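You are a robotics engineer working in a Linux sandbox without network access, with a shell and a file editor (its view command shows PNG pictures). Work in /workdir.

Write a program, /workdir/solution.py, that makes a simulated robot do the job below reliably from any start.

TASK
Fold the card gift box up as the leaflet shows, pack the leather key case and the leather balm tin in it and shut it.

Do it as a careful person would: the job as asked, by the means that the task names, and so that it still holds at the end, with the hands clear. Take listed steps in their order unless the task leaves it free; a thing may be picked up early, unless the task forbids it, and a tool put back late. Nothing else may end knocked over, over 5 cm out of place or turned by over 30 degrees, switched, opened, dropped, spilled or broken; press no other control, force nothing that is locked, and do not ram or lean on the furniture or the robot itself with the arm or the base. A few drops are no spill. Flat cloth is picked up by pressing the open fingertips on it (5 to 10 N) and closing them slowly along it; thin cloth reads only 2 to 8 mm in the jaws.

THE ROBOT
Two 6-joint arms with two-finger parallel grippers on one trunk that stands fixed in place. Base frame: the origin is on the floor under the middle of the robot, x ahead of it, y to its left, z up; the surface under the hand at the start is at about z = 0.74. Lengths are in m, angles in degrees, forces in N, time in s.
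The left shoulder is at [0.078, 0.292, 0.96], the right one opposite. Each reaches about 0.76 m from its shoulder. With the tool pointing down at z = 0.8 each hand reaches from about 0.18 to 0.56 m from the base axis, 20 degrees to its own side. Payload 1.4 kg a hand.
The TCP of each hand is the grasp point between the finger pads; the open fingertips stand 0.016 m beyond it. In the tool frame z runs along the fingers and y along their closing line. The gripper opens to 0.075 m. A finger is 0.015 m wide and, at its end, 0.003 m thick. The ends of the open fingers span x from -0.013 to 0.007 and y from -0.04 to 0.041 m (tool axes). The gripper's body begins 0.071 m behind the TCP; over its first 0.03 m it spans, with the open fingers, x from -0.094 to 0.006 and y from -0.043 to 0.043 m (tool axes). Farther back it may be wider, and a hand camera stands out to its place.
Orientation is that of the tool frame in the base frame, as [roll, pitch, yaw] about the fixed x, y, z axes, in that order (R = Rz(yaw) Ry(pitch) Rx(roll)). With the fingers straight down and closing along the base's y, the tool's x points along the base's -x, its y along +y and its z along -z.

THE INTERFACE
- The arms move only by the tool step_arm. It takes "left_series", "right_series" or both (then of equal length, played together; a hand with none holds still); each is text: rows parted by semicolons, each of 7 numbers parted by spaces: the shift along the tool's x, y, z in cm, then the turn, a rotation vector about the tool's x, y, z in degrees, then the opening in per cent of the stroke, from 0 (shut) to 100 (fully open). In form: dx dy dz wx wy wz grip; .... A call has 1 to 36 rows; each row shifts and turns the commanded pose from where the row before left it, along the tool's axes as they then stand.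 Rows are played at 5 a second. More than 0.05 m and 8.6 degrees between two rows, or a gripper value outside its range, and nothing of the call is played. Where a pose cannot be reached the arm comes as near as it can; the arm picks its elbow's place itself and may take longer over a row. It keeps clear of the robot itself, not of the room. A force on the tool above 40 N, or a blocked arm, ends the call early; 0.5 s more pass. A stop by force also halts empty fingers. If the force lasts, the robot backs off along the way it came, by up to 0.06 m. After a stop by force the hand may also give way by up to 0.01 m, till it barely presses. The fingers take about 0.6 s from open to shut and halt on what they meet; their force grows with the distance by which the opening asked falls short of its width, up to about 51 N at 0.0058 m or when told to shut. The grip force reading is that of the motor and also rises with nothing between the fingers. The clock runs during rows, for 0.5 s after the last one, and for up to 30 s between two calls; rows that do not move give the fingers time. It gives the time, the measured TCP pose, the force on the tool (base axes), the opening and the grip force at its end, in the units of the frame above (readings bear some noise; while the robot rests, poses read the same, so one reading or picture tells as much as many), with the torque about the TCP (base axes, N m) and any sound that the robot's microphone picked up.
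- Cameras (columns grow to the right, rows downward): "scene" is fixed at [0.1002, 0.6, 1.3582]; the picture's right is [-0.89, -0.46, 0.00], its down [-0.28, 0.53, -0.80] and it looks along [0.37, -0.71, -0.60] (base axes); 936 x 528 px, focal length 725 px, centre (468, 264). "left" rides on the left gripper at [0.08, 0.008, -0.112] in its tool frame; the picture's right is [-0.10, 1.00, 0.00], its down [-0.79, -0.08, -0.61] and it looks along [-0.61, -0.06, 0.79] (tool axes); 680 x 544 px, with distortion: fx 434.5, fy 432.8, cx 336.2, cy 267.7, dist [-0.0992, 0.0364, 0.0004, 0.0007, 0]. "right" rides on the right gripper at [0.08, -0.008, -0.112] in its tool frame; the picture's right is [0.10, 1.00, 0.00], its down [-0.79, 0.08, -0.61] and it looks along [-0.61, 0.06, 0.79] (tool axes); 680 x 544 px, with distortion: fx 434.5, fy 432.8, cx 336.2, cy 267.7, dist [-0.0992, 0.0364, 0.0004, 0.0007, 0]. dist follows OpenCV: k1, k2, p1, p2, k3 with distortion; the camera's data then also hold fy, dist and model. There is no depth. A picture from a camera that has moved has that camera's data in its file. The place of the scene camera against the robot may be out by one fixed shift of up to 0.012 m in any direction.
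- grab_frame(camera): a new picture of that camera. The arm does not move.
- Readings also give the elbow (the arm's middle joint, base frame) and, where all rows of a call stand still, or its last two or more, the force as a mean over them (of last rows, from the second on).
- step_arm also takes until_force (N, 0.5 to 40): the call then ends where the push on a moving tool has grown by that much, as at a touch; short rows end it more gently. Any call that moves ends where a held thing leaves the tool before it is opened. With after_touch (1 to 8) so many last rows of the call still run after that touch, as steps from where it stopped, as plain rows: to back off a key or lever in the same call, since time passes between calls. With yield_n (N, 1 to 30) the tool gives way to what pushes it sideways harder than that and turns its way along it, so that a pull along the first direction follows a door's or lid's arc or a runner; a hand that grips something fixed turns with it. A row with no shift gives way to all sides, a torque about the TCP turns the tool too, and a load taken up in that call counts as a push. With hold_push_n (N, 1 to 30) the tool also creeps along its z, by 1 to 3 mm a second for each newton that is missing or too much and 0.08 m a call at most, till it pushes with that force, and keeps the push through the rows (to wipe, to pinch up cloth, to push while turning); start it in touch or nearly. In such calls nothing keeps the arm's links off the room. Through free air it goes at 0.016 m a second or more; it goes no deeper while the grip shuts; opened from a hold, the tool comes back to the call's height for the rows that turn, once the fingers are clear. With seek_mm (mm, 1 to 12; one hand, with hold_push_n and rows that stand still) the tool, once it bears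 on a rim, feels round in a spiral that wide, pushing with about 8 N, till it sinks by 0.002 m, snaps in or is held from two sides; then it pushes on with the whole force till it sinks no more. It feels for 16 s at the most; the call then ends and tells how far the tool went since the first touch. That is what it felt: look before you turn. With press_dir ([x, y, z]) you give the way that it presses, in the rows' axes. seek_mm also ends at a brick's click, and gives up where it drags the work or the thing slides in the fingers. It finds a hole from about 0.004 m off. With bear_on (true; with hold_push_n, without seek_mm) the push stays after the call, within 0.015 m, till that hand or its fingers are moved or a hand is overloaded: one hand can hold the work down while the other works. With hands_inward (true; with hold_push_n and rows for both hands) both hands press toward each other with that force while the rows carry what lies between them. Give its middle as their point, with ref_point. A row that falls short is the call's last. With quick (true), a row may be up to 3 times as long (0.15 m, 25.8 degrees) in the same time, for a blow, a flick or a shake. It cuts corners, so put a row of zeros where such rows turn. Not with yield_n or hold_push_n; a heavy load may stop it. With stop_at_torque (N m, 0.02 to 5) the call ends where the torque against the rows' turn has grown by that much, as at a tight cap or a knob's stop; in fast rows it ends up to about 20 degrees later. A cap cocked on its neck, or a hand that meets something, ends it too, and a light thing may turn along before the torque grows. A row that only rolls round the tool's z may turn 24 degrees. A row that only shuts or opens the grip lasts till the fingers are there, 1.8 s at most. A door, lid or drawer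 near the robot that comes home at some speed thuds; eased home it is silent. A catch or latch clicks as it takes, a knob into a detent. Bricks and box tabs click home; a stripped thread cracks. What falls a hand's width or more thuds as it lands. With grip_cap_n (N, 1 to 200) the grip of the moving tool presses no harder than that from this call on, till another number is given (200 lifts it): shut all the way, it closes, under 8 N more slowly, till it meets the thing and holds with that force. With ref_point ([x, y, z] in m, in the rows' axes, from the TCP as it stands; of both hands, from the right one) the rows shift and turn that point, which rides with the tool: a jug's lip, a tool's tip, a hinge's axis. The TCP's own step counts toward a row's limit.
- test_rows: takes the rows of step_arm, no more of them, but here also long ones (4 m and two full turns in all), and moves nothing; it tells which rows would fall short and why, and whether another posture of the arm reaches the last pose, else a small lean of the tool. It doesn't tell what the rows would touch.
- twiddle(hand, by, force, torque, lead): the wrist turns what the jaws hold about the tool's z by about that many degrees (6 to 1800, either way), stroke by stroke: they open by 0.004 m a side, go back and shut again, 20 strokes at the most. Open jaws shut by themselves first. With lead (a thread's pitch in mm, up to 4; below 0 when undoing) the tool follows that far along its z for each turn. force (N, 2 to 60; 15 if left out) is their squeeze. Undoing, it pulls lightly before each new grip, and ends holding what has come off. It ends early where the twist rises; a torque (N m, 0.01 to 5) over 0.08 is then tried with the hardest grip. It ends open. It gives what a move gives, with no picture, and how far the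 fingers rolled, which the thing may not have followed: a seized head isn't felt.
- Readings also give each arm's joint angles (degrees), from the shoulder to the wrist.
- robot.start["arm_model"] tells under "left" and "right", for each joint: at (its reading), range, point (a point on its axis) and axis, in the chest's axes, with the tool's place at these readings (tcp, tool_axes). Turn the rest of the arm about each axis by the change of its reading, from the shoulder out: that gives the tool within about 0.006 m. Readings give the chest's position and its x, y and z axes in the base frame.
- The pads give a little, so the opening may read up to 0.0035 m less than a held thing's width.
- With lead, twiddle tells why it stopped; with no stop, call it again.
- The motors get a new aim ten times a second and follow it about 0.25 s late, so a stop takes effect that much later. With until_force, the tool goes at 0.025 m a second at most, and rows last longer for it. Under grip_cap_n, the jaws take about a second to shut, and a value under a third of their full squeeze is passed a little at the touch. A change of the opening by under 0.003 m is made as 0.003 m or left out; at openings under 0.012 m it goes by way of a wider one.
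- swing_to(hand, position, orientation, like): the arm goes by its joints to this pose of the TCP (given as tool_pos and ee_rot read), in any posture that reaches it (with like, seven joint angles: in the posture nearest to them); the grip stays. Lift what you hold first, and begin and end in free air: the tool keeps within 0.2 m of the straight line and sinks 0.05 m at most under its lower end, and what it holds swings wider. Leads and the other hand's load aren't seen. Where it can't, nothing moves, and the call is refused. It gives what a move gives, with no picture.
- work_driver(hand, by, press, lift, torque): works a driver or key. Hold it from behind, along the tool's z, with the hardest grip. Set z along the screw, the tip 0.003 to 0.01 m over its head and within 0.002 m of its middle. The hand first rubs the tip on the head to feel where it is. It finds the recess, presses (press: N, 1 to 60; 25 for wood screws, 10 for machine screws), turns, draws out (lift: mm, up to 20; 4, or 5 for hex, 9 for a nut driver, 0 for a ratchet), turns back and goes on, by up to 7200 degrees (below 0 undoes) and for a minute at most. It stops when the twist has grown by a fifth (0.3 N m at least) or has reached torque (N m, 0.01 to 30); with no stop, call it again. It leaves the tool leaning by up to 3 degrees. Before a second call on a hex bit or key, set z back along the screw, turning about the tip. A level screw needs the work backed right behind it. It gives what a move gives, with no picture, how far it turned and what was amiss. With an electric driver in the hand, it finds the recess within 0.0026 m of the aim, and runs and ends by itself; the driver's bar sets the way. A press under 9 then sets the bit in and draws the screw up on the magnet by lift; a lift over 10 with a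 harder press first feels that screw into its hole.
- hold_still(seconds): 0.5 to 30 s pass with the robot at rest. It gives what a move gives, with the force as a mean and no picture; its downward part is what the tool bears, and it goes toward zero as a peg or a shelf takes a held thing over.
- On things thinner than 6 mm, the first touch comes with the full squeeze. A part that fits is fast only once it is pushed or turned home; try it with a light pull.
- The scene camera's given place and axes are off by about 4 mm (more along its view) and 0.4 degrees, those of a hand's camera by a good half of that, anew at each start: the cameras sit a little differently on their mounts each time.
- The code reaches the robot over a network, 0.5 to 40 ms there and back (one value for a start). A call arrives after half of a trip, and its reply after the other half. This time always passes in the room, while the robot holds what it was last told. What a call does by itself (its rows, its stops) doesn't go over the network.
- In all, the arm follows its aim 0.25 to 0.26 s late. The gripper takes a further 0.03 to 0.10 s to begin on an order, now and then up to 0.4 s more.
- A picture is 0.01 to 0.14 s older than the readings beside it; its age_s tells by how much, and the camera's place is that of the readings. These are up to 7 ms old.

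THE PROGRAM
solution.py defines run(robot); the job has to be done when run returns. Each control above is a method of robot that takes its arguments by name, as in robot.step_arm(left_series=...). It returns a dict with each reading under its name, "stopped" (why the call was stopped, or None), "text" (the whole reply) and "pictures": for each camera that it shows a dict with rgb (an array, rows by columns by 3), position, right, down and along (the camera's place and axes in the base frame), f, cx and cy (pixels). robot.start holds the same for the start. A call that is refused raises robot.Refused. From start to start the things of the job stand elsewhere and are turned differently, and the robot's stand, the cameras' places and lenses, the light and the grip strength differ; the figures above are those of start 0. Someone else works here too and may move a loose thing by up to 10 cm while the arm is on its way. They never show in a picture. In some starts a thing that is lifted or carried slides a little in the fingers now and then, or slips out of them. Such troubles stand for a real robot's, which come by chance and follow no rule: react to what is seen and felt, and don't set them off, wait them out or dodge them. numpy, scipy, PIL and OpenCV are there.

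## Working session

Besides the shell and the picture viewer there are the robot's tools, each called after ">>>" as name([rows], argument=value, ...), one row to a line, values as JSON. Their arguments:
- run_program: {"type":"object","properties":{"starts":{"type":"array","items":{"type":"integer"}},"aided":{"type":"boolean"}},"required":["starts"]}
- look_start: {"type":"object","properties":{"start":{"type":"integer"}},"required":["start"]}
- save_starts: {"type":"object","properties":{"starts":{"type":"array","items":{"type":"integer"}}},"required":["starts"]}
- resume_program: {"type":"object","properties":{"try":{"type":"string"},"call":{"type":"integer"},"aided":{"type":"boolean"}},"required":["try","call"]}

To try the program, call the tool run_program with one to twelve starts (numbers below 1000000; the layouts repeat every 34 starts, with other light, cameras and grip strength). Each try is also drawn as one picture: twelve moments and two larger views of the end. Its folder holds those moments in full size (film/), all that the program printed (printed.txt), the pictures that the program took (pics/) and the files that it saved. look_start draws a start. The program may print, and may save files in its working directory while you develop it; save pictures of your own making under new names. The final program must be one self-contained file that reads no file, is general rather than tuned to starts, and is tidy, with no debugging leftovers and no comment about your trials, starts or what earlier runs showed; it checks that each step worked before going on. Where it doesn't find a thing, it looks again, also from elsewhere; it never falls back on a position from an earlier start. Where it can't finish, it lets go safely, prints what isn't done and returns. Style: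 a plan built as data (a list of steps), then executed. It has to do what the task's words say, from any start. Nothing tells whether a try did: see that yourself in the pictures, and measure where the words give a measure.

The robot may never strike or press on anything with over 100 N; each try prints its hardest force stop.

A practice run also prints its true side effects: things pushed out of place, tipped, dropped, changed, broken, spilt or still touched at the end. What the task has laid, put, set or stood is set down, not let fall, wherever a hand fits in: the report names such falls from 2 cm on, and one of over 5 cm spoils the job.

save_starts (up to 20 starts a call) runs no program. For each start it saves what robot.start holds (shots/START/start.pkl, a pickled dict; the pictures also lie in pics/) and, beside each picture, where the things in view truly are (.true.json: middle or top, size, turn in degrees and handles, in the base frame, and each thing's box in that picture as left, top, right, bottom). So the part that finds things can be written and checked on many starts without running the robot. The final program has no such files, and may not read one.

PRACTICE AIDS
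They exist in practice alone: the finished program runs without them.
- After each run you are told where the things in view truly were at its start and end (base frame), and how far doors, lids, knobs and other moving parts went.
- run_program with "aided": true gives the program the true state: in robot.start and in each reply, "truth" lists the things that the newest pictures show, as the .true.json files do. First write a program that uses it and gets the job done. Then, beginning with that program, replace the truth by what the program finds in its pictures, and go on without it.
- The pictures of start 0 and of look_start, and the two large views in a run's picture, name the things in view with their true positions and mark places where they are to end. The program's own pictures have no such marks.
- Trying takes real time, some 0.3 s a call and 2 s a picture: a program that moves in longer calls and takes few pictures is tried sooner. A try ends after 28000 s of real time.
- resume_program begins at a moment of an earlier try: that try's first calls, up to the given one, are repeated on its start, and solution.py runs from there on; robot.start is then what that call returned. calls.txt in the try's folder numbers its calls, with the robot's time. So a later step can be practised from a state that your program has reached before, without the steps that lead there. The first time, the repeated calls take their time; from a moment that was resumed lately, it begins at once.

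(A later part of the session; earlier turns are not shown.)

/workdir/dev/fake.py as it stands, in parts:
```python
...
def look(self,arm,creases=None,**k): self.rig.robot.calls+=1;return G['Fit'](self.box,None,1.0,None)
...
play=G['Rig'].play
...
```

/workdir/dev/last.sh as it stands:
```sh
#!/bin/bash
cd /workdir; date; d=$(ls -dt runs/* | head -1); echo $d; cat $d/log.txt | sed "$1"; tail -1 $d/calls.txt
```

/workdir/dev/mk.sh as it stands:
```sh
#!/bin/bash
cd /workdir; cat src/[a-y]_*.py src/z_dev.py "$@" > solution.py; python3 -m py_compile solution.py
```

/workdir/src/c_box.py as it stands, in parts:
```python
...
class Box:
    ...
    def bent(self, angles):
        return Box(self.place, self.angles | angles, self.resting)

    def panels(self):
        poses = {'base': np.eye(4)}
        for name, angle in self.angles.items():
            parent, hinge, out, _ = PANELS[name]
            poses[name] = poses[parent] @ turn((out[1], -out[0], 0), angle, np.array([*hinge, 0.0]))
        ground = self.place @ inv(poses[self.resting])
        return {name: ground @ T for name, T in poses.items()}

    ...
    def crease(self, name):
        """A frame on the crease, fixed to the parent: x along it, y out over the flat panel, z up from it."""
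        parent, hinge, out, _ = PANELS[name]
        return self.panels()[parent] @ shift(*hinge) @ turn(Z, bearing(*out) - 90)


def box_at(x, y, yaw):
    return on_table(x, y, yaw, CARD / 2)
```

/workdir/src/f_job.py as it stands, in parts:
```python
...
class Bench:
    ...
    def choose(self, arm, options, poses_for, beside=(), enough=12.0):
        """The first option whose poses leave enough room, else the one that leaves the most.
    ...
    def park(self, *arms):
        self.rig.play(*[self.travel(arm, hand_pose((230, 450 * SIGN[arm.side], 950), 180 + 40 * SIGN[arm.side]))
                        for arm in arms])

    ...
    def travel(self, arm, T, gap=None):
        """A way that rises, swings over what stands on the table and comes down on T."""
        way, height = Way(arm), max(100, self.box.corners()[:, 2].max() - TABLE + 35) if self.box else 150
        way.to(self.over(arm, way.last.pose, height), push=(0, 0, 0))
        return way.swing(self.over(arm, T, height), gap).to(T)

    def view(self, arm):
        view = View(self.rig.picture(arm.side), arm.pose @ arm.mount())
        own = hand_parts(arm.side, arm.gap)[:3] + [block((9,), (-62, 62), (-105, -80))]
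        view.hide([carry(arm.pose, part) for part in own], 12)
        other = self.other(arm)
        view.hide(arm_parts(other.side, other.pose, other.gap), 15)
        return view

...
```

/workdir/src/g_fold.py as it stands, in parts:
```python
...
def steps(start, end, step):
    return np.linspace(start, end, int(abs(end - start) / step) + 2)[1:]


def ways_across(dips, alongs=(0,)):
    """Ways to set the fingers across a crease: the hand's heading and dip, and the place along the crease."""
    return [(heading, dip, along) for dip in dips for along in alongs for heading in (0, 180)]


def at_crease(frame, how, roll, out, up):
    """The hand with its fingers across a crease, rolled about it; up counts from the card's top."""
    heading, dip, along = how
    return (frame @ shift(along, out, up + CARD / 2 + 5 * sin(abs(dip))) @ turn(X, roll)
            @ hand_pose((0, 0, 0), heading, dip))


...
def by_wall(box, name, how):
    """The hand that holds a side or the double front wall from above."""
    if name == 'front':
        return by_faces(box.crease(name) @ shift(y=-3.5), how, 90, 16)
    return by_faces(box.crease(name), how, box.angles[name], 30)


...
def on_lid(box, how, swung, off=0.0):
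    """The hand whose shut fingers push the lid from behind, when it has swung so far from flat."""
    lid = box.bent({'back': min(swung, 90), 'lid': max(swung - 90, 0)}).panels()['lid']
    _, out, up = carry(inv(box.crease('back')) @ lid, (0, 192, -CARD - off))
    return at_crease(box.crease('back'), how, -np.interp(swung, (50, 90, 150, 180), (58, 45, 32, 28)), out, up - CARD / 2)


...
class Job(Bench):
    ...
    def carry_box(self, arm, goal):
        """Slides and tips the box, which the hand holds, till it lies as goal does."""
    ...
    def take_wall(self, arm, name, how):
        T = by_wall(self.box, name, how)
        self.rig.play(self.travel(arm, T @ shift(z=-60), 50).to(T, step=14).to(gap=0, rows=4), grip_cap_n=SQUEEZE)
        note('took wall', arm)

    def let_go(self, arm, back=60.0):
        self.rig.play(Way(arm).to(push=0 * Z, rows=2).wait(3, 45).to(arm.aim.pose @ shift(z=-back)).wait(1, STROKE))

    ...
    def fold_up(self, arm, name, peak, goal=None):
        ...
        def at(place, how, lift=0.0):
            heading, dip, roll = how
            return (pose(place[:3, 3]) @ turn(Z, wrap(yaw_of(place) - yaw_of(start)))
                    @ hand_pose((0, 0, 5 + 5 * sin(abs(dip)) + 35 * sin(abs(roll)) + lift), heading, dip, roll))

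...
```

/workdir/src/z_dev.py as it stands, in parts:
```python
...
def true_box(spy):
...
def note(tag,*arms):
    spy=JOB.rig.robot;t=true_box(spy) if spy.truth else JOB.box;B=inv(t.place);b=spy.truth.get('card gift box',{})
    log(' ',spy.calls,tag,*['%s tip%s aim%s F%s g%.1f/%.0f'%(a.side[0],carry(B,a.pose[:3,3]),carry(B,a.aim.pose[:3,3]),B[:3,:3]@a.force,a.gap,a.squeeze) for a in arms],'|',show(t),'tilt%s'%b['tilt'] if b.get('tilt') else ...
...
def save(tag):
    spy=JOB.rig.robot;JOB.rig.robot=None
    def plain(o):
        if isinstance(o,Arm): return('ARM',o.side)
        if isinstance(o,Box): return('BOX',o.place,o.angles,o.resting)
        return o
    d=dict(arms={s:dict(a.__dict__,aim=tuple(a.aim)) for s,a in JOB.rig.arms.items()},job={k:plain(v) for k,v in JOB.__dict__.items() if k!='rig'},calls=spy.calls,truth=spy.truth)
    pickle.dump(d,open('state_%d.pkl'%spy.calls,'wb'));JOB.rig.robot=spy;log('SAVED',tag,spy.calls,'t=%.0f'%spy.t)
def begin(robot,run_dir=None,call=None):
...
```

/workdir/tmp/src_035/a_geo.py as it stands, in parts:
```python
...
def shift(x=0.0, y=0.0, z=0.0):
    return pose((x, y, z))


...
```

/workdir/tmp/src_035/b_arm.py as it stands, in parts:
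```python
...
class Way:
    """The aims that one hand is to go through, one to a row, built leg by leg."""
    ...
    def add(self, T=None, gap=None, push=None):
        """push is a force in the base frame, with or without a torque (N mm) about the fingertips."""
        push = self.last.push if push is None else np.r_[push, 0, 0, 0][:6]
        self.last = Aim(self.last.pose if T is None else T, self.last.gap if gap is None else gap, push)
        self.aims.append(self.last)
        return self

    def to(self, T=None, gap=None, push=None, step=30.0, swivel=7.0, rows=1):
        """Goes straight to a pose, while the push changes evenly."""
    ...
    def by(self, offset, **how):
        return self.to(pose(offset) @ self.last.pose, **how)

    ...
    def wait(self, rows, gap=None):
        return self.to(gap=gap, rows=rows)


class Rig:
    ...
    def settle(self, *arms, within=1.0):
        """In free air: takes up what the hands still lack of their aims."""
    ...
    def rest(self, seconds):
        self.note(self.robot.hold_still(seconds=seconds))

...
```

```bash
cd /workdir && dev/last.sh 's/s+=[0-9]* fe+=[0-9]*//; s/s-=.*fe-=[0-9]*//'
```

```text
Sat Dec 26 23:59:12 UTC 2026
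runs/042_start9
  300 swung l tip[  3.1 -64.6  48.7] aim[  0.  -62.   54.1] F[ 0.   0.1 16.2] g0.0/40 r tip[17.5  5.7 85.6] aim[15.   5.3 93.3] F[1.3 2.6 1.4] g0.0/39 | 399.2 18.2 180.0 fr=90 to=87 in=92 ba=90 li=62 fl=88  be+=90 w+=90  be-=90 w-=95 
SAVED swung 300 t=624
  301 unpinned l tip[  2.2 -66.7  57.2] aim[ -0.2 -61.8  60.1] F[-1.4 -1.8 -3.3] g0.0/39 r tip[17.7  5.7 85.4] aim[15.   5.5 93.3] F[2.  3.  3.6] g0.0/39 | 399.2 18.4 180.2 fr=89 to=87 in=92 ba=90 li=61 fl=86  be+=90 w+=90  be-=90 w-=95 
  303 horn l tip[  2.4 -60.9  53.9] aim[ -0.1 -51.9  58.1] F[ 3.5 -3.3  0.5] g0.0/39 r tip[17.5  5.6 85.7] aim[14.9  5.4 93.3] F[2.5 3.  2.4] g0.0/40 | 399.1 18.3 180.1 fr=90 to=87 in=92 ba=90 li=61 fl=95  be+=90 w+=90  be-=90 w-=95 
  305 swung156 l tip[  2.6 -50.9  51.8] aim[  0.9 -44.6  58.1] F[ 2.8 -3.  -1.6] g0.0/38 r tip[17.8  5.8 84.9] aim[16.2  7.5 84.3] F[1.8 3.1 5.4] g0.0/39 | 400.4 25.6 180.4 fr=89 to=87 in=92 ba=90 li=62 fl=110  be+=90 w+=90  be-=90 w-=95 
  307 swung161 l tip[  2.5 -51.   51.6] aim[  0.9 -44.6  58.1] F[ 1.8 -1.9 -0.6] g0.0/39 r tip[17.6  2.4 77.2] aim[16.2  4.8 78.4] F[1.3 2.5 4.7] g0.0/40 | 400.4 25.6 180.4 fr=89 to=87 in=92 ba=90 li=70 fl=115  be+=90 w+=90  be-=90 w-=95 
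  309 swung166 l tip[  2.5 -51.   51.6] aim[  0.9 -44.6  58.1] F[ 2.6 -2.2 -0.1] g0.0/39 r tip[17.8  2.  70.9] aim[16.2  2.8 72.3] F[2.2 2.7 4.4] g0.0/39 | 400.4 25.6 180.4 fr=89 to=87 in=92 ba=90 li=76 fl=116  be+=90 w+=90  be-=90 w-=95 
  311 away l tip[   1.6 -124.   105.4] aim[   0.5 -125.7  103.4] F[-4.8  0.9 -0.3] g0.0/39 r tip[17.8  1.8 70.4] aim[16.2  2.7 72.3] F[2.2 2.1 4. ] g0.0/40 | 400.4 25.6 180.3 fr=89 to=87 in=92 ba=90 li=76 fl=98  be+=90 w+=90  be-=90 w-=95 
SAVED tucked 311 t=632
  312 press172 5 r tip[17.8  0.8 55. ] aim[16.   0.8 64.8] F[4.  2.7 2.7] g0.0/39 | 400.2 25.4 180.2 fr=89 to=87 in=92 ba=89 li=91 fl=89  be+=90 w+=90  be-=90 w-=95 
  313 press176 6 r tip[17.3  1.  51.1] aim[16.   0.  59.7] F[3.3 1.9 3.8] g0.0/39 | 400.2 25.4 180.2 fr=89 to=87 in=92 ba=89 li=94 fl=89  be+=90 w+=90  be-=90 w-=95 
  314 press180 8 r tip[17.5  1.3 49.6] aim[16.  -0.4 54.5] F[2.2 1.7 8.1] g0.0/39 | 400.2 25.4 180.2 fr=89 to=87 in=92 ba=89 li=94 fl=89  be+=90 w+=90  be-=90 w-=95 
  315 press180 12 r tip[18.4  1.4 48.6] aim[16.  -0.4 54.5] F[ 2.2  2.2 11.7] g0.0/39 | 400.2 25.4 180.2 fr=89 to=87 in=92 ba=89 li=94 fl=89  be+=90 w+=90  be-=90 w-=95 
  316 press180 18 r tip[18.9  1.9 47.4] aim[16.  -0.4 54.5] F[ 0.4  0.9 16.3] g0.0/39 | 400.2 25.4 180.2 fr=89 to=87 in=92 ba=89 li=94 fl=89  be+=90 w+=90  be-=90 w-=95 
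SAVED pressed 317 t=644
  318 off r tip[ 17.    9.7 114.5] aim[ 15.4  10.  114.5] F[ 3.2  1.6 -1.7] g0.0/39 | 399.8 35.4 179.0 fr=89 to=87 in=92 ba=80 li=58 fl=89  be+=89 w+=90  be-=90 w-=95 
  319 off r tip[ 17.2   9.7 114.5] aim[ 15.6  10.  114.5] F[ 3.2  1.6 -1.7] g0.0/39 | 400.0 35.4 179.0 fr=89 to=87 in=92 ba=80 li=58 fl=89  be+=89 w+=90  be-=90 w-=95 
  321 later r tip[ 17.3  10.4 114.9] aim[ 16.   10.9 114.5] F[ 0.2  0.4 -1. ] g0.0/40 | 400.4 36.2 178.7 fr=89 to=87 in=92 ba=79 li=58 fl=89  be+=89 w+=90  be-=90 w-=95 
321 657.0 s grab_frame
```

```bash
cd /workdir && cat > dev/x13.py <<'EOF'
def experiment(robot):
    j=begin(robot,'038_start9',265);L,R=j.left,j.right
    j.park(R)
    j.fold_up(L,'flap',104)
    goal=j.box.at(box_at(400,20,180),'base')
    held=j.choose(L,ways_across((0,12,-12,24),(0,30,-30)),lambda how:[by_wall(j.box,'front',how)@shift(z=-60)]+[by_wall(b,'front',how) for b in(j.box,goal)])
    j.take_wall(L,'front',held);j.carry_box(L,goal);j.let_go(L);j.look(L,{'back':10,'lid':5});save('upright')
    hl,hr=(180,0,0),(0,0,15)
    nrm=lambda a:j.box.bent({'back':min(a,90),'lid':max(a-90,0)}).panels()['lid'][:3,2]
    fr=j.box.crease('front');horn=lambda y,z,lean:at_crease(fr,hl,-lean,-66.5-y,z-1.5)
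    j.rig.play(j.travel(L,horn(-62,64,45),0),j.travel(R,on_lid(j.box,hr,40,20)@shift(z=-100),0));j.rig.settle(L)
    j.rig.play(Way(L).to(horn(-62,54,45),rows=2).to(push=-16*Z,rows=3),Way(R).to(on_lid(j.box,hr,40,20)));note('pinned',L,R)
    w=Way(R)
    for a in steps(40,147,7): w.add(on_lid(j.box,hr,a),push=np.interp(a,(40,90,150),(0,1.5,2))*nrm(a))
    j.rig.play(w.wait(1));note('swung',L,R);save('swung')
    j.rig.play(Way(L).to(push=0*Z,rows=3).to(horn(-64,60,45)).to(horn(-105,62,30)).to(horn(-102,62,0)),Way(R).wait(5).to(on_lid(j.box,hr,153),push=2*nrm(153),rows=3));j.rig.settle(L);j.view(L);note('ready',L,R);save('ready')
    out=-j.box.place[:3,1]
    for y,lean,f in((-82,0,0.5),(-72,6,1.5),(-62,14,2),(-54,22,2.5)):
        j.rig.play(Way(L).to(horn(y,61,lean),push=-f*out,rows=3).wait(1),Way(R).to(push=(2+f*.5)*nrm(153),rows=3));note('horn%d'%y,L,R)
    j.view(L)
    j.rig.play(Way(R).to(on_lid(j.box,hr,163),rows=4).wait(1));note('lowered',L,R)
    j.rig.play(Way(L).to(horn(-75,64,30),push=0*Z,rows=3).to(horn(-130,110,30)));j.view(L);note('away',L,R);save('tucked')
    for a1,f in((172,3),(180,4),(183,10)):
        j.rig.play(Way(R).to(on_lid(j.box,hr,a1),push=f*nrm(a1),rows=3).wait(2));note('press%d %d'%(a1,f),R)
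    j.rig.rest(3);save('pressed')
    j.rig.play(Way(R).to(push=0*Z,rows=4).by(30*Z,step=6));note('off',R);j.view(L);note('off',R)
    j.rig.rest(20);j.view(L);note('later',R)
EOF
dev/mk.sh dev/x13.py; python3 dev/fake.py 9
```

```text
   chose l [ 0 10  0] room 32
   !! 266 fold_up (1, 'left', 18, 20) (99,)
   !! 268 prise (2, 'left', 1, 5) (99,)
   !! 290 overbend (-95, 'left', 14, 15) (99,)
   chose l [180  12   0] room 43
   !! 292 take_wall (-89, 'left', 0, 22) (99,)
SAVED upright 296 t=51
SAVED swung 302 t=63
SAVED ready 304 t=66
   !! 304 experiment (80, 'left', 2, 4) (-1, 2, 4)
SAVED tucked 312 t=75
SAVED pressed 316 t=82
```

>>> resume_program(try="038_start9", call=265, aided=true)

```text
start 9: the program ran to its end; ended at 667 s after 57 calls; force stops 0; side effects: order box lid is still touched; picture: runs/043_start9/film.png
truly, at the start (base frame, m): card gift box middle [0.448, -0.058, 0.741], turned 148.0 degrees; leather key case middle [0.567, 0.209, 0.75], turned -21.0 degrees; card gift box inside top [0.447, -0.059, 0.743], turned 148.0 degrees; leather balm tin middle [0.443, 0.249, 0.75], turned -82.0 degrees; card gift box lid flap middle [0.311, -0.28, 0.741], turned to 0.0 degrees (shut 90.0, open 0.0); card gift box left lid wing middle [0.438, -0.266, 0.741], turned to 0.0 degrees (shut 90.0, open 0.0); card gift box lid middle [0.354, -0.21, 0.741], turned to -0.0 degrees (shut 90.0, open 0.0); card gift box right lid wing middle [0.267, -0.16, 0.741], turned to 0.0 degrees (shut 90.0, open 0.0); card gift box back wall middle [0.4, -0.136, 0.741], turned to -0.0 degrees (shut 90.0, open 0.0); card gift box left back ear middle [0.495, -0.195, 0.741], turned to 0.0 degrees (shut 90.0, open 0.0); card gift box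 right back ear middle [0.305, -0.077, 0.741], turned to 0.0 degrees (shut 90.0, open 0.0)
truly, at the end (base frame, m): card gift box middle [0.401, 0.052, 0.741], turned 180.0 degrees; leather key case middle [0.457, 0.365, 0.75], turned -41.0 degrees; leather balm tin middle [0.359, 0.377, 0.75], turned -82.0 degrees; card gift box lid middle [0.401, 0.033, 0.823], turned to 66.6 degrees (shut 90.0, open 0.0); card gift box lid flap middle [0.401, 0.107, 0.847], turned to 46.3 degrees (shut 90.0, open 0.0); card gift box right lid wing middle [0.319, 0.045, 0.807], turned to 90.4 degrees (shut 90.0, open 0.0); card gift box back wall middle [0.401, -0.018, 0.767], turned to 84.0 degrees (shut 90.0, open 0.0); card gift box wall top middle [0.401, 0.115, 0.793], turned to 87.8 degrees (shut 90.0, open 0.0); card gift box right side middle [0.314, 0.052, 0.767], turned to 89.1 degrees (shut 90.0, open 0.0); card gift box front wall middle [0.401, 0.118, 0.767], turned to 89.4 degrees (shut 90.0, open 0.0); card gift box inner wall middle [0.401, 0.111, 0.768], turned to 91.4 degrees (shut 90.0, open 0.0); card gift box right front ear middle [0.343, 0.115, 0.767], turned to 89.6 degrees (shut 90.0, open 0.0); card gift box left side middle [0.488, 0.051, 0.767], turned to 89.1 degrees (shut 90.0, open 0.0); gift box leaflet middle [0.775, -0.064, 0.873], turned -93.0 degrees
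truly, parts that move: card gift box lid flap turns from 90 (shut) to 0 (open) degrees: 0 at the start, 0 to 116.2 on the way, 46.3 at the end; card gift box left lid wing turns from 90 (shut) to 0 (open) degrees: 0 at the start, 0 to 163.7 on the way, 94.9 at the end; card gift box lid turns from 90 (shut) to 0 (open) degrees: -0 at the start, -0.8 to 86.2 on the way, 66.6 at the end; card gift box right lid wing turns from 90 (shut) to 0 (open) degrees: 0 at the start, 0 to 90.8 on the way, 90.4 at the end; card gift box back wall turns from 90 (shut) to 0 (open) degrees: -0 at the start, -0 to 90.5 on the way, 84 at the end; card gift box left back ear turns from 90 (shut) to 0 (open) degrees: 0 at the start, 0 to 90.1 on the way, 89.2 at the end; card gift box right back ear turns from 90 (shut) to 0 (open) degrees: 0 at the start, 0 to 90.1 on the way, 89.2 at the end; card gift box right side turns from 90 (shut) to 0 (open) degrees: 89.2 at the start, 89.1 to 89.2 on the way, 89.1 at the end
```

```bash
cd /workdir && dev/last.sh 's/s+=[0-9]* fe+=[0-9]*//; s/s-=.*fe-=[0-9]*//'
```

```text
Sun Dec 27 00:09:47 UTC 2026
runs/043_start9
   chose l [ 0 10  0] room 32
  268 look l 0.65 449.5 125.9 163.7 fl=6 | true 447.9 127.9 163.7 
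  274 pinched l tip[  6.2 253.8  -5. ] aim[  0.1 253.8   1.6] F[-2.   3.8 22.9] g58.9/12 | 446.7 127.1 163.9 fr=89 to=88 in=91 ba=38  be+=87 w+=90  be-=85 w-=95 tilt38
  276 roll10 l tip[  8.5 250.7   0.1] aim[  0.1 253.3   8.1] F[-2.2  4.7 23.7] g58.1/7 | 446.7 127.1 163.9 fr=89 to=88 in=91 ba=38 fl=16  be+=87 w+=90  be-=85 w-=95 tilt38
  278 roll20 l tip[  9.7 247.7   4.4] aim[  0.1 251.4  13. ] F[-1.3  4.3 23. ] g56.6/9 | 446.7 127.1 163.9 fr=89 to=88 in=91 ba=38 fl=31  be+=87 w+=90  be-=85 w-=95 tilt38
  280 roll30 l tip[ 10.3 245.5   7.6] aim[  0.  248.5  17.3] F[-4.   3.3 23.7] g51.9/8 | 446.7 127.1 163.9 fr=89 to=88 in=91 ba=38 fl=44  be+=87 w+=90  be-=85 w-=95 tilt38
  282 roll40 l tip[  9.7 249.6   7.9] aim[ -0.3 246.9  20.8] F[ 0.   4.6 22.1] g41.3/7 | 447.9 128.9 163.7 fr=89 to=88 in=91 ba=38 fl=48  be+=87 w+=90  be-=85 w-=95 tilt38
  285 unrolled l tip[  1.5 271.1   0.9] aim[ -0.3 270.1   2.9] F[-2.3  1.4 12.7] g56.9/0 | 447.8 129.1 163.7 fr=89 to=88 in=91 ba=38 fl=16  be+=87 w+=90  be-=85 w-=95 tilt38
  286 gripped l tip[  1.4 242.9  34.7] aim[  0.1 245.2  23. ] F[-0.5 -0.1  3.2] g2.3/25 | 447.1 133.1 164.2 fr=89 to=88 in=91 ba=38 fl=87  be+=87 w+=90  be-=85 w-=95 tilt38
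  289 bent l tip[  2.1 231.3  32.6] aim[ -0.  235.1  33.2] F[-6.3  4.   5.4] g2.3/24 | 447.1 133.1 164.2 fr=89 to=88 in=91 ba=38 fl=105  be+=87 w+=90  be-=85 w-=95 tilt38
  291 released l tip[  8.6 273.5  54.9] aim[-28.1 310.1  75.5] F[-4.3  5.3 -2.5] g39.8/0 | 427.3 164.8 164.0 fr=89 to=88 in=91 ba=38 fl=60  be+=87 w+=90  be-=85 w-=95 tilt38
  292 look l 0.04 445.5 136.8 166.9 fl=62 | true 427.3 164.8 164.0 fl=60
   chose l [180   0   0] room 15
  293 took wall l tip[  1.  -27.5  95.5] aim[ -0.8 -29.4  93. ] F[-4.5  2.8  0.8] g9.0/51 | 425.3 160.8 164.0 fr=90 to=88 in=93 ba=38 fl=60  be+=87 w+=90  be-=85 w-=95 tilt36
  294 carried l tip[  1.8 -63.4  22.1] aim[ -0.2 -62.2  16. ] F[-5.4  2.2  1.7] g8.6/52 | 399.8 20.8 180.0 fr=90 to=87 in=94 ba=38 fl=60  be+=87 w+=90  be-=85 w-=95 
  296 look l 0.57 395.6 22.2 180.0 ba=39 li=-7 | true 399.8 20.8 180.0 ba=38
SAVED upright 296 t=609
  301 pinned l tip[  3.8 -64.2  47.2] aim[  0.  -61.6  54. ] F[ 0.4  1.9 16.6] g0.0/38 r tip[ 15.7 177.7  62.2] aim[ 15.  177.8  63.1] F[-0.8  1.   1.6] g0.0/39 | 399.8 21.2 180.0 fr=89 to=86 in=93 ba=38 fl=60  be+=87 w+=90  be-=85 w-=95 
  302 swung l tip[  4.7 -63.6  47.2] aim[  0. -61.  54.] F[-1.7 -0.4 16.4] g0.0/39 r tip[16.  10.9 90.8] aim[15.   7.1 94.3] F[6.6 6.  1.4] g0.0/39 | 399.8 21.8 180.0 fr=90 to=88 in=91 ba=90 li=56 fl=60  be+=90 w+=90  be-=90 w-=95 tilt1
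SAVED swung 302 t=622
  306 ready l tip[ -0.1 -87.6  62.7] aim[ -0.3 -87.2  62. ] F[-3.5 -0.4 -0.6] g0.0/39 r tip[16.  14.8 88.3] aim[15.1 16.7 87.8] F[0.6 1.3 1.8] g0.0/40 | 399.8 35.6 180.2 fr=89 to=88 in=91 ba=90 li=56 fl=62  be+=90 w+=90  be-=90 w-=95 
SAVED ready 306 t=627
  307 horn-82 l tip[  1.6 -73.3  59.2] aim[ -0.2 -67.2  61. ] F[ 2.8 -3.8 -0.1] g0.0/39 r tip[16.  14.7 88.2] aim[15.1 16.7 87.8] F[-0.2  1.6  3.7] g0.0/40 | 399.8 35.6 180.2 fr=89 to=88 in=91 ba=90 li=56 fl=85  be+=90 w+=90  be-=90 w-=95 
  308 horn-72 l tip[  1.8 -64.   58.8] aim[ -0.2 -57.4  61. ] F[-2.4 -1.9 -1.1] g0.0/40 r tip[15.9 14.9 88.2] aim[15.1 16.5 87.8] F[2.1 2.9 3.1] g0.0/40 | 399.8 35.4 180.2 fr=89 to=88 in=91 ba=90 li=56 fl=92  be+=90 w+=90  be-=90 w-=95 
  309 horn-62 l tip[  2.1 -54.1  55.2] aim[ -0.2 -47.4  61. ] F[ 2.8 -2.4 -1.8] g0.0/40 r tip[15.9 14.9 88.3] aim[15.1 16.5 87.8] F[1.9 3.7 4.7] g0.0/40 | 399.8 35.4 180.2 fr=89 to=88 in=91 ba=90 li=56 fl=102  be+=90 w+=90  be-=90 w-=95 
  310 horn-54 l tip[  2.3 -45.4  54.6] aim[ -0.1 -39.4  61. ] F[-2.8 -1.2 -2.8] g0.0/40 r tip[16.1 14.8 88.7] aim[15.1 16.5 87.8] F[1.4 2.7 5.5] g0.0/39 | 399.8 35.4 180.2 fr=89 to=88 in=91 ba=90 li=55 fl=109  be+=90 w+=90  be-=90 w-=95 
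  312 lowered l tip[  2.  -39.7  54.7] aim[  0.6 -34.2  61. ] F[-3.1 -2.3 -2.3] g0.0/39 r tip[15.8 15.4 88.1] aim[15.9 16.3 76. ] F[3.9 7.  8.6] g0.0/39 | 400.6 40.6 180.3 fr=89 to=88 in=91 ba=90 li=54 fl=116  be+=90 w+=90  be-=90 w-=95 
  314 away l tip[   0.6 -109.8  111.5] aim[   0.2 -110.2  110. ] F[ 0.7  0.4 -1.4] g0.0/40 r tip[16.1 11.8 82.4] aim[15.9 16.3 76. ] F[2.3 1.9 3.9] g0.0/39 | 400.6 40.6 180.3 fr=89 to=88 in=91 ba=90 li=61 fl=56  be+=90 w+=90  be-=90 w-=95 
SAVED tucked 314 t=635
  315 press172 3 r tip[15.8  8.7 63.6] aim[15.9 13.1 64.8] F[3.1 2.2 2.6] g0.0/39 | 400.6 40.4 180.3 fr=89 to=88 in=91 ba=90 li=80 fl=56  be+=90 w+=90  be-=90 w-=95 
  316 press180 4 r tip[15.7  8.5 59.2] aim[15.9 12.  54.5] F[1.5 1.2 6.3] g0.0/40 | 400.6 40.4 180.3 fr=89 to=88 in=91 ba=90 li=84 fl=47  be+=90 w+=90  be-=90 w-=95 
  317 press183 10 r tip[15.8  9.5 55.1] aim[15.9 12.  50.6] F[ 2.4  1.1 14.1] g0.0/40 | 400.6 40.4 180.3 fr=89 to=88 in=91 ba=90 li=86 fl=29  be+=90 w+=90  be-=90 w-=95 
SAVED pressed 318 t=644
  319 off r tip[15.6 19.  82. ] aim[15.5 21.9 80.6] F[ 0.3  1.3 -1.7] g0.0/39 | 400.4 50.2 179.9 fr=89 to=88 in=91 ba=84 li=68 fl=46  be+=89 w+=90  be-=89 w-=95 
  320 off r tip[15.6 19.  82. ] aim[15.5 21.9 80.6] F[ 0.3  1.3 -1.7] g0.0/39 | 400.4 50.2 179.9 fr=89 to=88 in=91 ba=84 li=68 fl=46  be+=89 w+=90  be-=89 w-=95 
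  322 later r tip[15.7 20.3 83.3] aim[15.9 23.3 80.6] F[-0.9 -0.1 -0.5] g0.0/39 | 400.8 51.6 179.8 fr=89 to=88 in=91 ba=84 li=67 fl=46  be+=89 w+=90  be-=89 w-=95 
322 666.7 s grab_frame
```

```bash
cd /workdir && cat > dev/x14.py <<'EOF'
def experiment(robot):
    j=begin(robot,'043_start9',302);L,R=j.left,j.right;j.box=true_box(j.rig.robot)
    hl,hr=(180,0,0),(0,0,15)
    nrm=lambda a:j.box.bent({'back':min(a,90),'lid':max(a-90,0)}).panels()['lid'][:3,2]
    horn=lambda y,z,lean:at_crease(j.box.crease('front'),hl,-lean,-66.5-y,z-1.5)
    j.rig.play(Way(R).to(on_lid(j.box,hr,153),push=-2*Z,rows=3).wait(1));note('low',L,R);j.rig.settle(R,within=2);note('settled',L,R)
    j.rig.play(Way(L).to(push=0*Z,rows=3).to(horn(-68,59,48)).to(horn(-105,60,30)).to(horn(-102,60,0)));j.rig.settle(L);j.look(L,{'lid':5,'flap':10});note('ready',L,R);save('ready')
    out=-j.box.place[:3,1]
    w=Way(L)
    for y,lean,f in((-82,0,0.5),(-72,6,1.5),(-62,13,2),(-54,20,2.5)): w.to(horn(y,60,lean),push=-f*out,rows=2)
    j.rig.play(w.wait(1),Way(R).to(push=-3*Z+1*out,rows=8));note('horn',L,R)
    j.rig.settle(L,within=2);note('horn',L,R)
    j.rig.play(Way(R).to(on_lid(j.box,hr,165),push=-6*Z+1*out,rows=4).wait(1));note('lowered',L,R)
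    j.rig.settle(R,within=4);note('lowered',L,R)
    j.rig.play(Way(L).to(horn(-75,64,30),push=0*Z,rows=3).to(horn(-130,110,30)),Way(R).to(push=-3*Z,rows=3));j.view(L);note('away',L,R);save('tucked')
    for a1,f in((172,3),(180,4),(183,10)):
        j.rig.play(Way(R).to(on_lid(j.box,hr,a1),push=-f*Z,rows=3).wait(2));note('press%d %d'%(a1,f),R)
    j.rig.rest(3);save('pressed')
    j.rig.play(Way(R).to(push=0*Z,rows=4).by(30*Z,step=6));note('off',R);j.view(L);note('off',R)
    j.rig.rest(20);j.view(L);note('later',R)
EOF
dev/mk.sh dev/x14.py
```

```text
(no output)
```

>>> resume_program(try="043_start9", call=302, aided=true)

```text
start 9: the program ran to its end; ended at 674 s after 26 calls; force stops 0; side effects: none; picture: runs/044_start9/film.png
truly, at the start (base frame, m): card gift box middle [0.448, -0.058, 0.741], turned 148.0 degrees; leather key case middle [0.567, 0.209, 0.75], turned -21.0 degrees; card gift box inside top [0.447, -0.059, 0.743], turned 148.0 degrees; leather balm tin middle [0.443, 0.249, 0.75], turned -82.0 degrees; card gift box lid flap middle [0.311, -0.28, 0.741], turned to 0.0 degrees (shut 90.0, open 0.0); card gift box left lid wing middle [0.438, -0.266, 0.741], turned to 0.0 degrees (shut 90.0, open 0.0); card gift box lid middle [0.354, -0.21, 0.741], turned to -0.0 degrees (shut 90.0, open 0.0); card gift box right lid wing middle [0.267, -0.16, 0.741], turned to 0.0 degrees (shut 90.0, open 0.0); card gift box back wall middle [0.4, -0.136, 0.741], turned to -0.0 degrees (shut 90.0, open 0.0); card gift box left back ear middle [0.495, -0.195, 0.741], turned to 0.0 degrees (shut 90.0, open 0.0); card gift box right back ear middle [0.305, -0.077, 0.741], turned to 0.0 degrees (shut 90.0, open 0.0)
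truly, at the end (base frame, m): leather key case middle [0.457, 0.365, 0.75], turned -41.0 degrees; leather balm tin middle [0.359, 0.377, 0.75], turned -82.0 degrees; card gift box lid middle [0.402, 0.054, 0.79], turned to 94.6 degrees (shut 90.0, open 0.0); card gift box back wall middle [0.401, -0.006, 0.767], turned to 87.7 degrees (shut 90.0, open 0.0); card gift box right lid wing middle [0.32, 0.058, 0.771], turned to 90.0 degrees (shut 90.0, open 0.0); card gift box right back ear middle [0.343, -0.001, 0.767], turned to 89.5 degrees (shut 90.0, open 0.0); card gift box wall top middle [0.403, 0.125, 0.793], turned to 87.9 degrees (shut 90.0, open 0.0); card gift box lid flap middle [0.403, 0.116, 0.767], turned to 85.1 degrees (shut 90.0, open 0.0); card gift box right side middle [0.316, 0.062, 0.767], turned to 89.8 degrees (shut 90.0, open 0.0); card gift box inner wall middle [0.403, 0.121, 0.768], turned to 91.3 degrees (shut 90.0, open 0.0); card gift box front wall middle [0.403, 0.128, 0.767], turned to 89.4 degrees (shut 90.0, open 0.0); card gift box right front ear middle [0.346, 0.125, 0.767], turned to 89.6 degrees (shut 90.0, open 0.0); card gift box left lid wing middle [0.483, 0.055, 0.771], turned to 94.7 degrees (shut 90.0, open 0.0); card gift box left side middle [0.489, 0.06, 0.767], turned to 89.8 degrees (shut 90.0, open 0.0); gift box leaflet middle [0.775, -0.064, 0.873], turned -93.0 degrees
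truly, parts that move: card gift box lid flap turns from 90 (shut) to 0 (open) degrees: 0 at the start, 0 to 125.1 on the way, 85.1 at the end; card gift box left lid wing turns from 90 (shut) to 0 (open) degrees: 0 at the start, 0 to 95 on the way, 94.7 at the end; card gift box lid turns from 90 (shut) to 0 (open) degrees: -0 at the start, -0.5 to 94.6 on the way, 94.6 at the end; card gift box right lid wing turns from 90 (shut) to 0 (open) degrees: 0 at the start, 0 to 90.5 on the way, 90 at the end; card gift box back wall turns from 90 (shut) to 0 (open) degrees: -0 at the start, -0 to 90.5 on the way, 87.7 at the end; card gift box left back ear turns from 90 (shut) to 0 (open) degrees: 0 at the start, 0 to 90.1 on the way, 89.5 at the end; card gift box right back ear turns from 90 (shut) to 0 (open) degrees: 0 at the start, 0 to 90.1 on the way, 89.5 at the end; card gift box left side turns from 90 (shut) to 0 (open) degrees: 89.2 at the start, 89.1 to 89.8 on the way, 89.8 at the end
```

```bash
cd /workdir && dev/last.sh 's/s+=[0-9]* fe+=[0-9]*//; s/s-=.*fe-=[0-9]*//'
```

```text
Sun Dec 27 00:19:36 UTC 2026
runs/044_start9
  303 low l tip[  4.2 -63.4  47.2] aim[  0. -61.  54.] F[-1.9  0.4 14.9] g0.0/39 r tip[15.7  9.9 85.7] aim[15.   1.9 87.8] F[1.3 4.3 3. ] g0.0/40 | 399.8 21.8 180.0 fr=89 to=88 in=91 ba=90 li=60 fl=59  be+=90 w+=90  be-=90 w-=95 
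  306 settled l tip[  4.3 -63.2  47.2] aim[  0.  -60.8  54. ] F[-1.5 -0.4 15.6] g0.0/39 r tip[16.   9.1 85.6] aim[15.   2.1 87.8] F[4.2 8.9 5.4] g0.0/39 | 399.8 22.0 180.0 fr=89 to=88 in=91 ba=90 li=60 fl=59  be+=90 w+=90  be-=90 w-=95 
  311 look l 0.40 395.4 29.4 179.4 li=54 fl=61 | true 400.6 42.0 179.9 li=55 fl=71
  311 ready l tip[  1.6 -83.3  60.6] aim[  1.  -81.8  60. ] F[-1.6  0.2 -0.6] g0.0/39 r tip[16.4 13.3 89.9] aim[15.7 22.2 87.8] F[4.4 4.  2.7] g0.0/40 | 400.6 42.0 179.9 fr=89 to=88 in=91 ba=90 li=55 fl=71  be+=90 w+=90  be-=90 w-=95 
SAVED ready 311 t=632
  312 horn l tip[  0.6 -56.3  56.9] aim[  0.2 -53.4  60. ] F[ 3.3 -3.7 -1.8] g0.0/40 r tip[16.  12.6 89.1] aim[15.7 22.8 87.8] F[0.7 3.  3.7] g0.0/40 | 400.6 42.6 179.7 fr=89 to=88 in=91 ba=90 li=56 fl=94  be+=90 w+=90  be-=90 w-=95 
  314 horn l tip[  0.2 -52.6  59.6] aim[  0.2 -51.6  60. ] F[ 3.2 -5.5 -2.4] g0.0/39 r tip[16.6 13.4 90.6] aim[15.7 24.6 87.8] F[-1.2  3.3  4.3] g0.0/39 | 400.6 44.4 179.7 fr=89 to=88 in=91 ba=90 li=54 fl=98  be+=90 w+=90  be-=90 w-=95 
  315 lowered l tip[  0.8 -33.5  59.7] aim[  1.9 -32.4  60. ] F[ 0.8 -4.4 -3.5] g0.0/40 r tip[16.4 14.6 89.8] aim[16.7 17.5 73.6] F[ 3.8  9.1 11.6] g0.0/39 | 402.4 63.6 179.7 fr=89 to=88 in=91 ba=90 li=53 fl=125  be+=90 w+=90  be-=90 w-=95 
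  318 lowered l tip[  2.7 -46.6  57.1] aim[  3.  -37.2  60. ] F[-7.1 -4.8 -3.9] g0.0/39 r tip[16.4 11.  68.3] aim[17.4 12.8 73.6] F[-0.2  6.8 13.9] g0.0/39 | 403.2 58.8 179.2 fr=89 to=88 in=91 ba=86 li=78 fl=113  be+=89 w+=90  be-=89 w-=95 
  320 away l tip[   1.9 -113.8  114.7] aim[   1.9 -115.2  110. ] F[ 6.8  1.5 -1.1] g0.0/39 r tip[15.8  6.9 53.5] aim[15.9 10.7 73.6] F[1.3 1.4 5.4] g0.0/39 | 401.6 56.8 179.4 fr=89 to=88 in=91 ba=88 li=93 fl=87  be+=90 w+=90  be-=90 w-=95 
SAVED tucked 320 t=642
  321 press172 3 r tip[15.4  4.4 50.4] aim[15.9  8.6 64.8] F[1.1 3.5 7.5] g0.0/39 | 401.6 56.8 179.4 fr=89 to=88 in=91 ba=90 li=93 fl=88  be+=90 w+=90  be-=90 w-=95 
  322 press180 4 r tip[15.3  4.4 49.7] aim[15.9  7.6 54.5] F[ 1.7  4.6 11.7] g0.0/39 | 401.6 57.0 179.4 fr=89 to=88 in=91 ba=90 li=93 fl=88  be+=90 w+=90  be-=90 w-=95 
  323 press183 10 r tip[16.4  4.6 47.8] aim[15.9  7.6 50.6] F[-2.2  2.8 19.2] g0.0/39 | 401.6 57.0 179.4 fr=89 to=88 in=91 ba=90 li=93 fl=88  be+=90 w+=90  be-=90 w-=95 
SAVED pressed 324 t=650
  325 off r tip[17.6  7.6 63.4] aim[16.4 11.8 80.6] F[ 4.   3.  -1.8] g0.0/39 | 402.2 61.2 179.2 fr=89 to=88 in=91 ba=88 li=95 fl=85  be+=90 w+=90  be-=90 w-=95 
  326 off r tip[17.6  7.6 63.4] aim[16.4 11.8 80.6] F[ 4.   3.  -1.8] g0.0/39 | 402.2 61.2 179.2 fr=89 to=88 in=91 ba=88 li=95 fl=85  be+=90 w+=90  be-=90 w-=95 
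  328 later r tip[18.1  6.5 64.4] aim[16.4 11.8 80.6] F[ 0.2  0.4 -1. ] g0.0/39 | 402.2 61.2 179.2 fr=89 to=88 in=91 ba=88 li=95 fl=85  be+=90 w+=90  be-=90 w-=95 
328 673.7 s grab_frame
```

```bash
cd /workdir; ls -la . src dev; wc -l src/* dev/*
```

```text
.:
total 108
drwxr-xr-x 10 agent agent  4096 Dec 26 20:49 .
drwxr-xr-x 22 root  root   4096 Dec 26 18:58 ..
drwxr-xr-x  2 agent agent  4096 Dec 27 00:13 __pycache__
drwxr-xr-x  2 agent agent  4096 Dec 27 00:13 dev
drwxr-xr-x  2 agent agent  4096 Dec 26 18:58 pics
drwxr-xr-x 46 agent agent  4096 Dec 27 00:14 runs
drwxr-xr-x 36 agent agent  4096 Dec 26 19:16 shots
-rw-r--r--  1 agent agent 66412 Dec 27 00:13 solution.py
drwxr-xr-x  2 agent agent  4096 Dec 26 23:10 src
drwxr-xr-x  3 agent agent  4096 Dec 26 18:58 start0
drwxr-xr-x  3 agent agent  4096 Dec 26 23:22 tmp

dev:
total 176
drwxr-xr-x  2 agent agent  4096 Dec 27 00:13 .
drwxr-xr-x 10 agent agent  4096 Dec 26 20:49 ..
-rw-r--r--  1 agent agent  1816 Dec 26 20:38 box0.py
-rw-r--r--  1 agent agent  4712 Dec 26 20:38 col.py
-rw-r--r--  1 agent agent  1555 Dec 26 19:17 e1.py
-rw-r--r--  1 agent agent  2355 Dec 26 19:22 e2.py
-rw-r--r--  1 agent agent   751 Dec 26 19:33 e3.py
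-rw-r--r--  1 agent agent  1380 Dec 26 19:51 e4.py
-rw-r--r--  1 agent agent  1460 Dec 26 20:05 e5.py
-rw-r--r--  1 agent agent  2238 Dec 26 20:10 e6.py
-rw-r--r--  1 agent agent  1037 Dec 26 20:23 e7.py
-rw-r--r--  1 agent agent  2358 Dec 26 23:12 fake.py
-rw-r--r--  1 agent agent 19411 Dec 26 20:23 k.py
-rw-r--r--  1 agent agent  1742 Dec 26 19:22 kin.py
-rwxr-xr-x  1 agent agent   118 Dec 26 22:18 last.sh
-rw-r--r--  1 agent agent  1144 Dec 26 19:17 lib0.py
-rw-r--r--  1 agent agent   722 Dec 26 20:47 load.py
-rwxr-xr-x  1 agent agent   111 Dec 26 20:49 mk.sh
-rw-r--r--  1 agent agent 10402 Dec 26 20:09 rt0.py
-rw-r--r--  1 agent agent   789 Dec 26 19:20 util.py
-rw-r--r--  1 agent agent  4670 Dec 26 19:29 vis0.py
-rw-r--r--  1 agent agent  1448 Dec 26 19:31 vis1.py
-rw-r--r--  1 agent agent  1419 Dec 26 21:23 x1.py
-rw-r--r--  1 agent agent  2356 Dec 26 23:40 x10.py
-rw-r--r--  1 agent agent  2299 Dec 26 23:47 x11.py
-rw-r--r--  1 agent agent  1453 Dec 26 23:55 x12.py
-rw-r--r--  1 agent agent  2055 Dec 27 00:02 x13.py
-rw-r--r--  1 agent agent  1516 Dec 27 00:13 x14.py
-rw-r--r--  1 agent agent  1261 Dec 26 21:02 x2.py
-rw-r--r--  1 agent agent  2761 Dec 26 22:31 x3.py
-rw-r--r--  1 agent agent  1694 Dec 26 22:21 x4.py
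-rw-r--r--  1 agent agent  1740 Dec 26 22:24 x5.py
-rw-r--r--  1 agent agent  1669 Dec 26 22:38 x6.py
-rw-r--r--  1 agent agent  1183 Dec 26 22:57 x7.py
-rw-r--r--  1 agent agent   413 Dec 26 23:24 x8.py
-rw-r--r--  1 agent agent   489 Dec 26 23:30 x9.py

src:
total 84
drwxr-xr-x  2 agent agent  4096 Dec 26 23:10 .
drwxr-xr-x 10 agent agent  4096 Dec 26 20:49 ..
-rw-r--r--  1 agent agent  2475 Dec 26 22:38 a_geo.py
-rw-r--r--  1 agent agent 12170 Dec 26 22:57 b_arm.py
-rw-r--r--  1 agent agent  3521 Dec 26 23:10 c_box.py
-rw-r--r--  1 agent agent 12641 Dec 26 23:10 d_see.py
-rw-r--r--  1 agent agent  8440 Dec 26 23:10 f_job.py
-rw-r--r--  1 agent agent 19723 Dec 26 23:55 g_fold.py
-rw-r--r--  1 agent agent  5926 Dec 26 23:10 z_dev.py
   105 src/a_geo.py
   265 src/b_arm.py
    75 src/c_box.py
   237 src/d_see.py
   175 src/f_job.py
   399 src/g_fold.py
    86 src/z_dev.py
    23 dev/box0.py
    68 dev/col.py
    31 dev/e1.py
    44 dev/e2.py
    15 dev/e3.py
    20 dev/e4.py
    28 dev/e5.py
    31 dev/e6.py
    15 dev/e7.py
    37 dev/fake.py
   322 dev/k.py
    34 dev/kin.py
     2 dev/last.sh
    22 dev/lib0.py
    11 dev/load.py
     2 dev/mk.sh
   170 dev/rt0.py
    17 dev/util.py
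    73 dev/vis0.py
    23 dev/vis1.py
    24 dev/x1.py
    31 dev/x10.py
    30 dev/x11.py
    21 dev/x12.py
    27 dev/x13.py
    20 dev/x14.py
    19 dev/x2.py
    40 dev/x3.py
    26 dev/x4.py
    25 dev/x5.py
    26 dev/x6.py
    17 dev/x7.py
    10 dev/x8.py
     8 dev/x9.py
  2654 total
```

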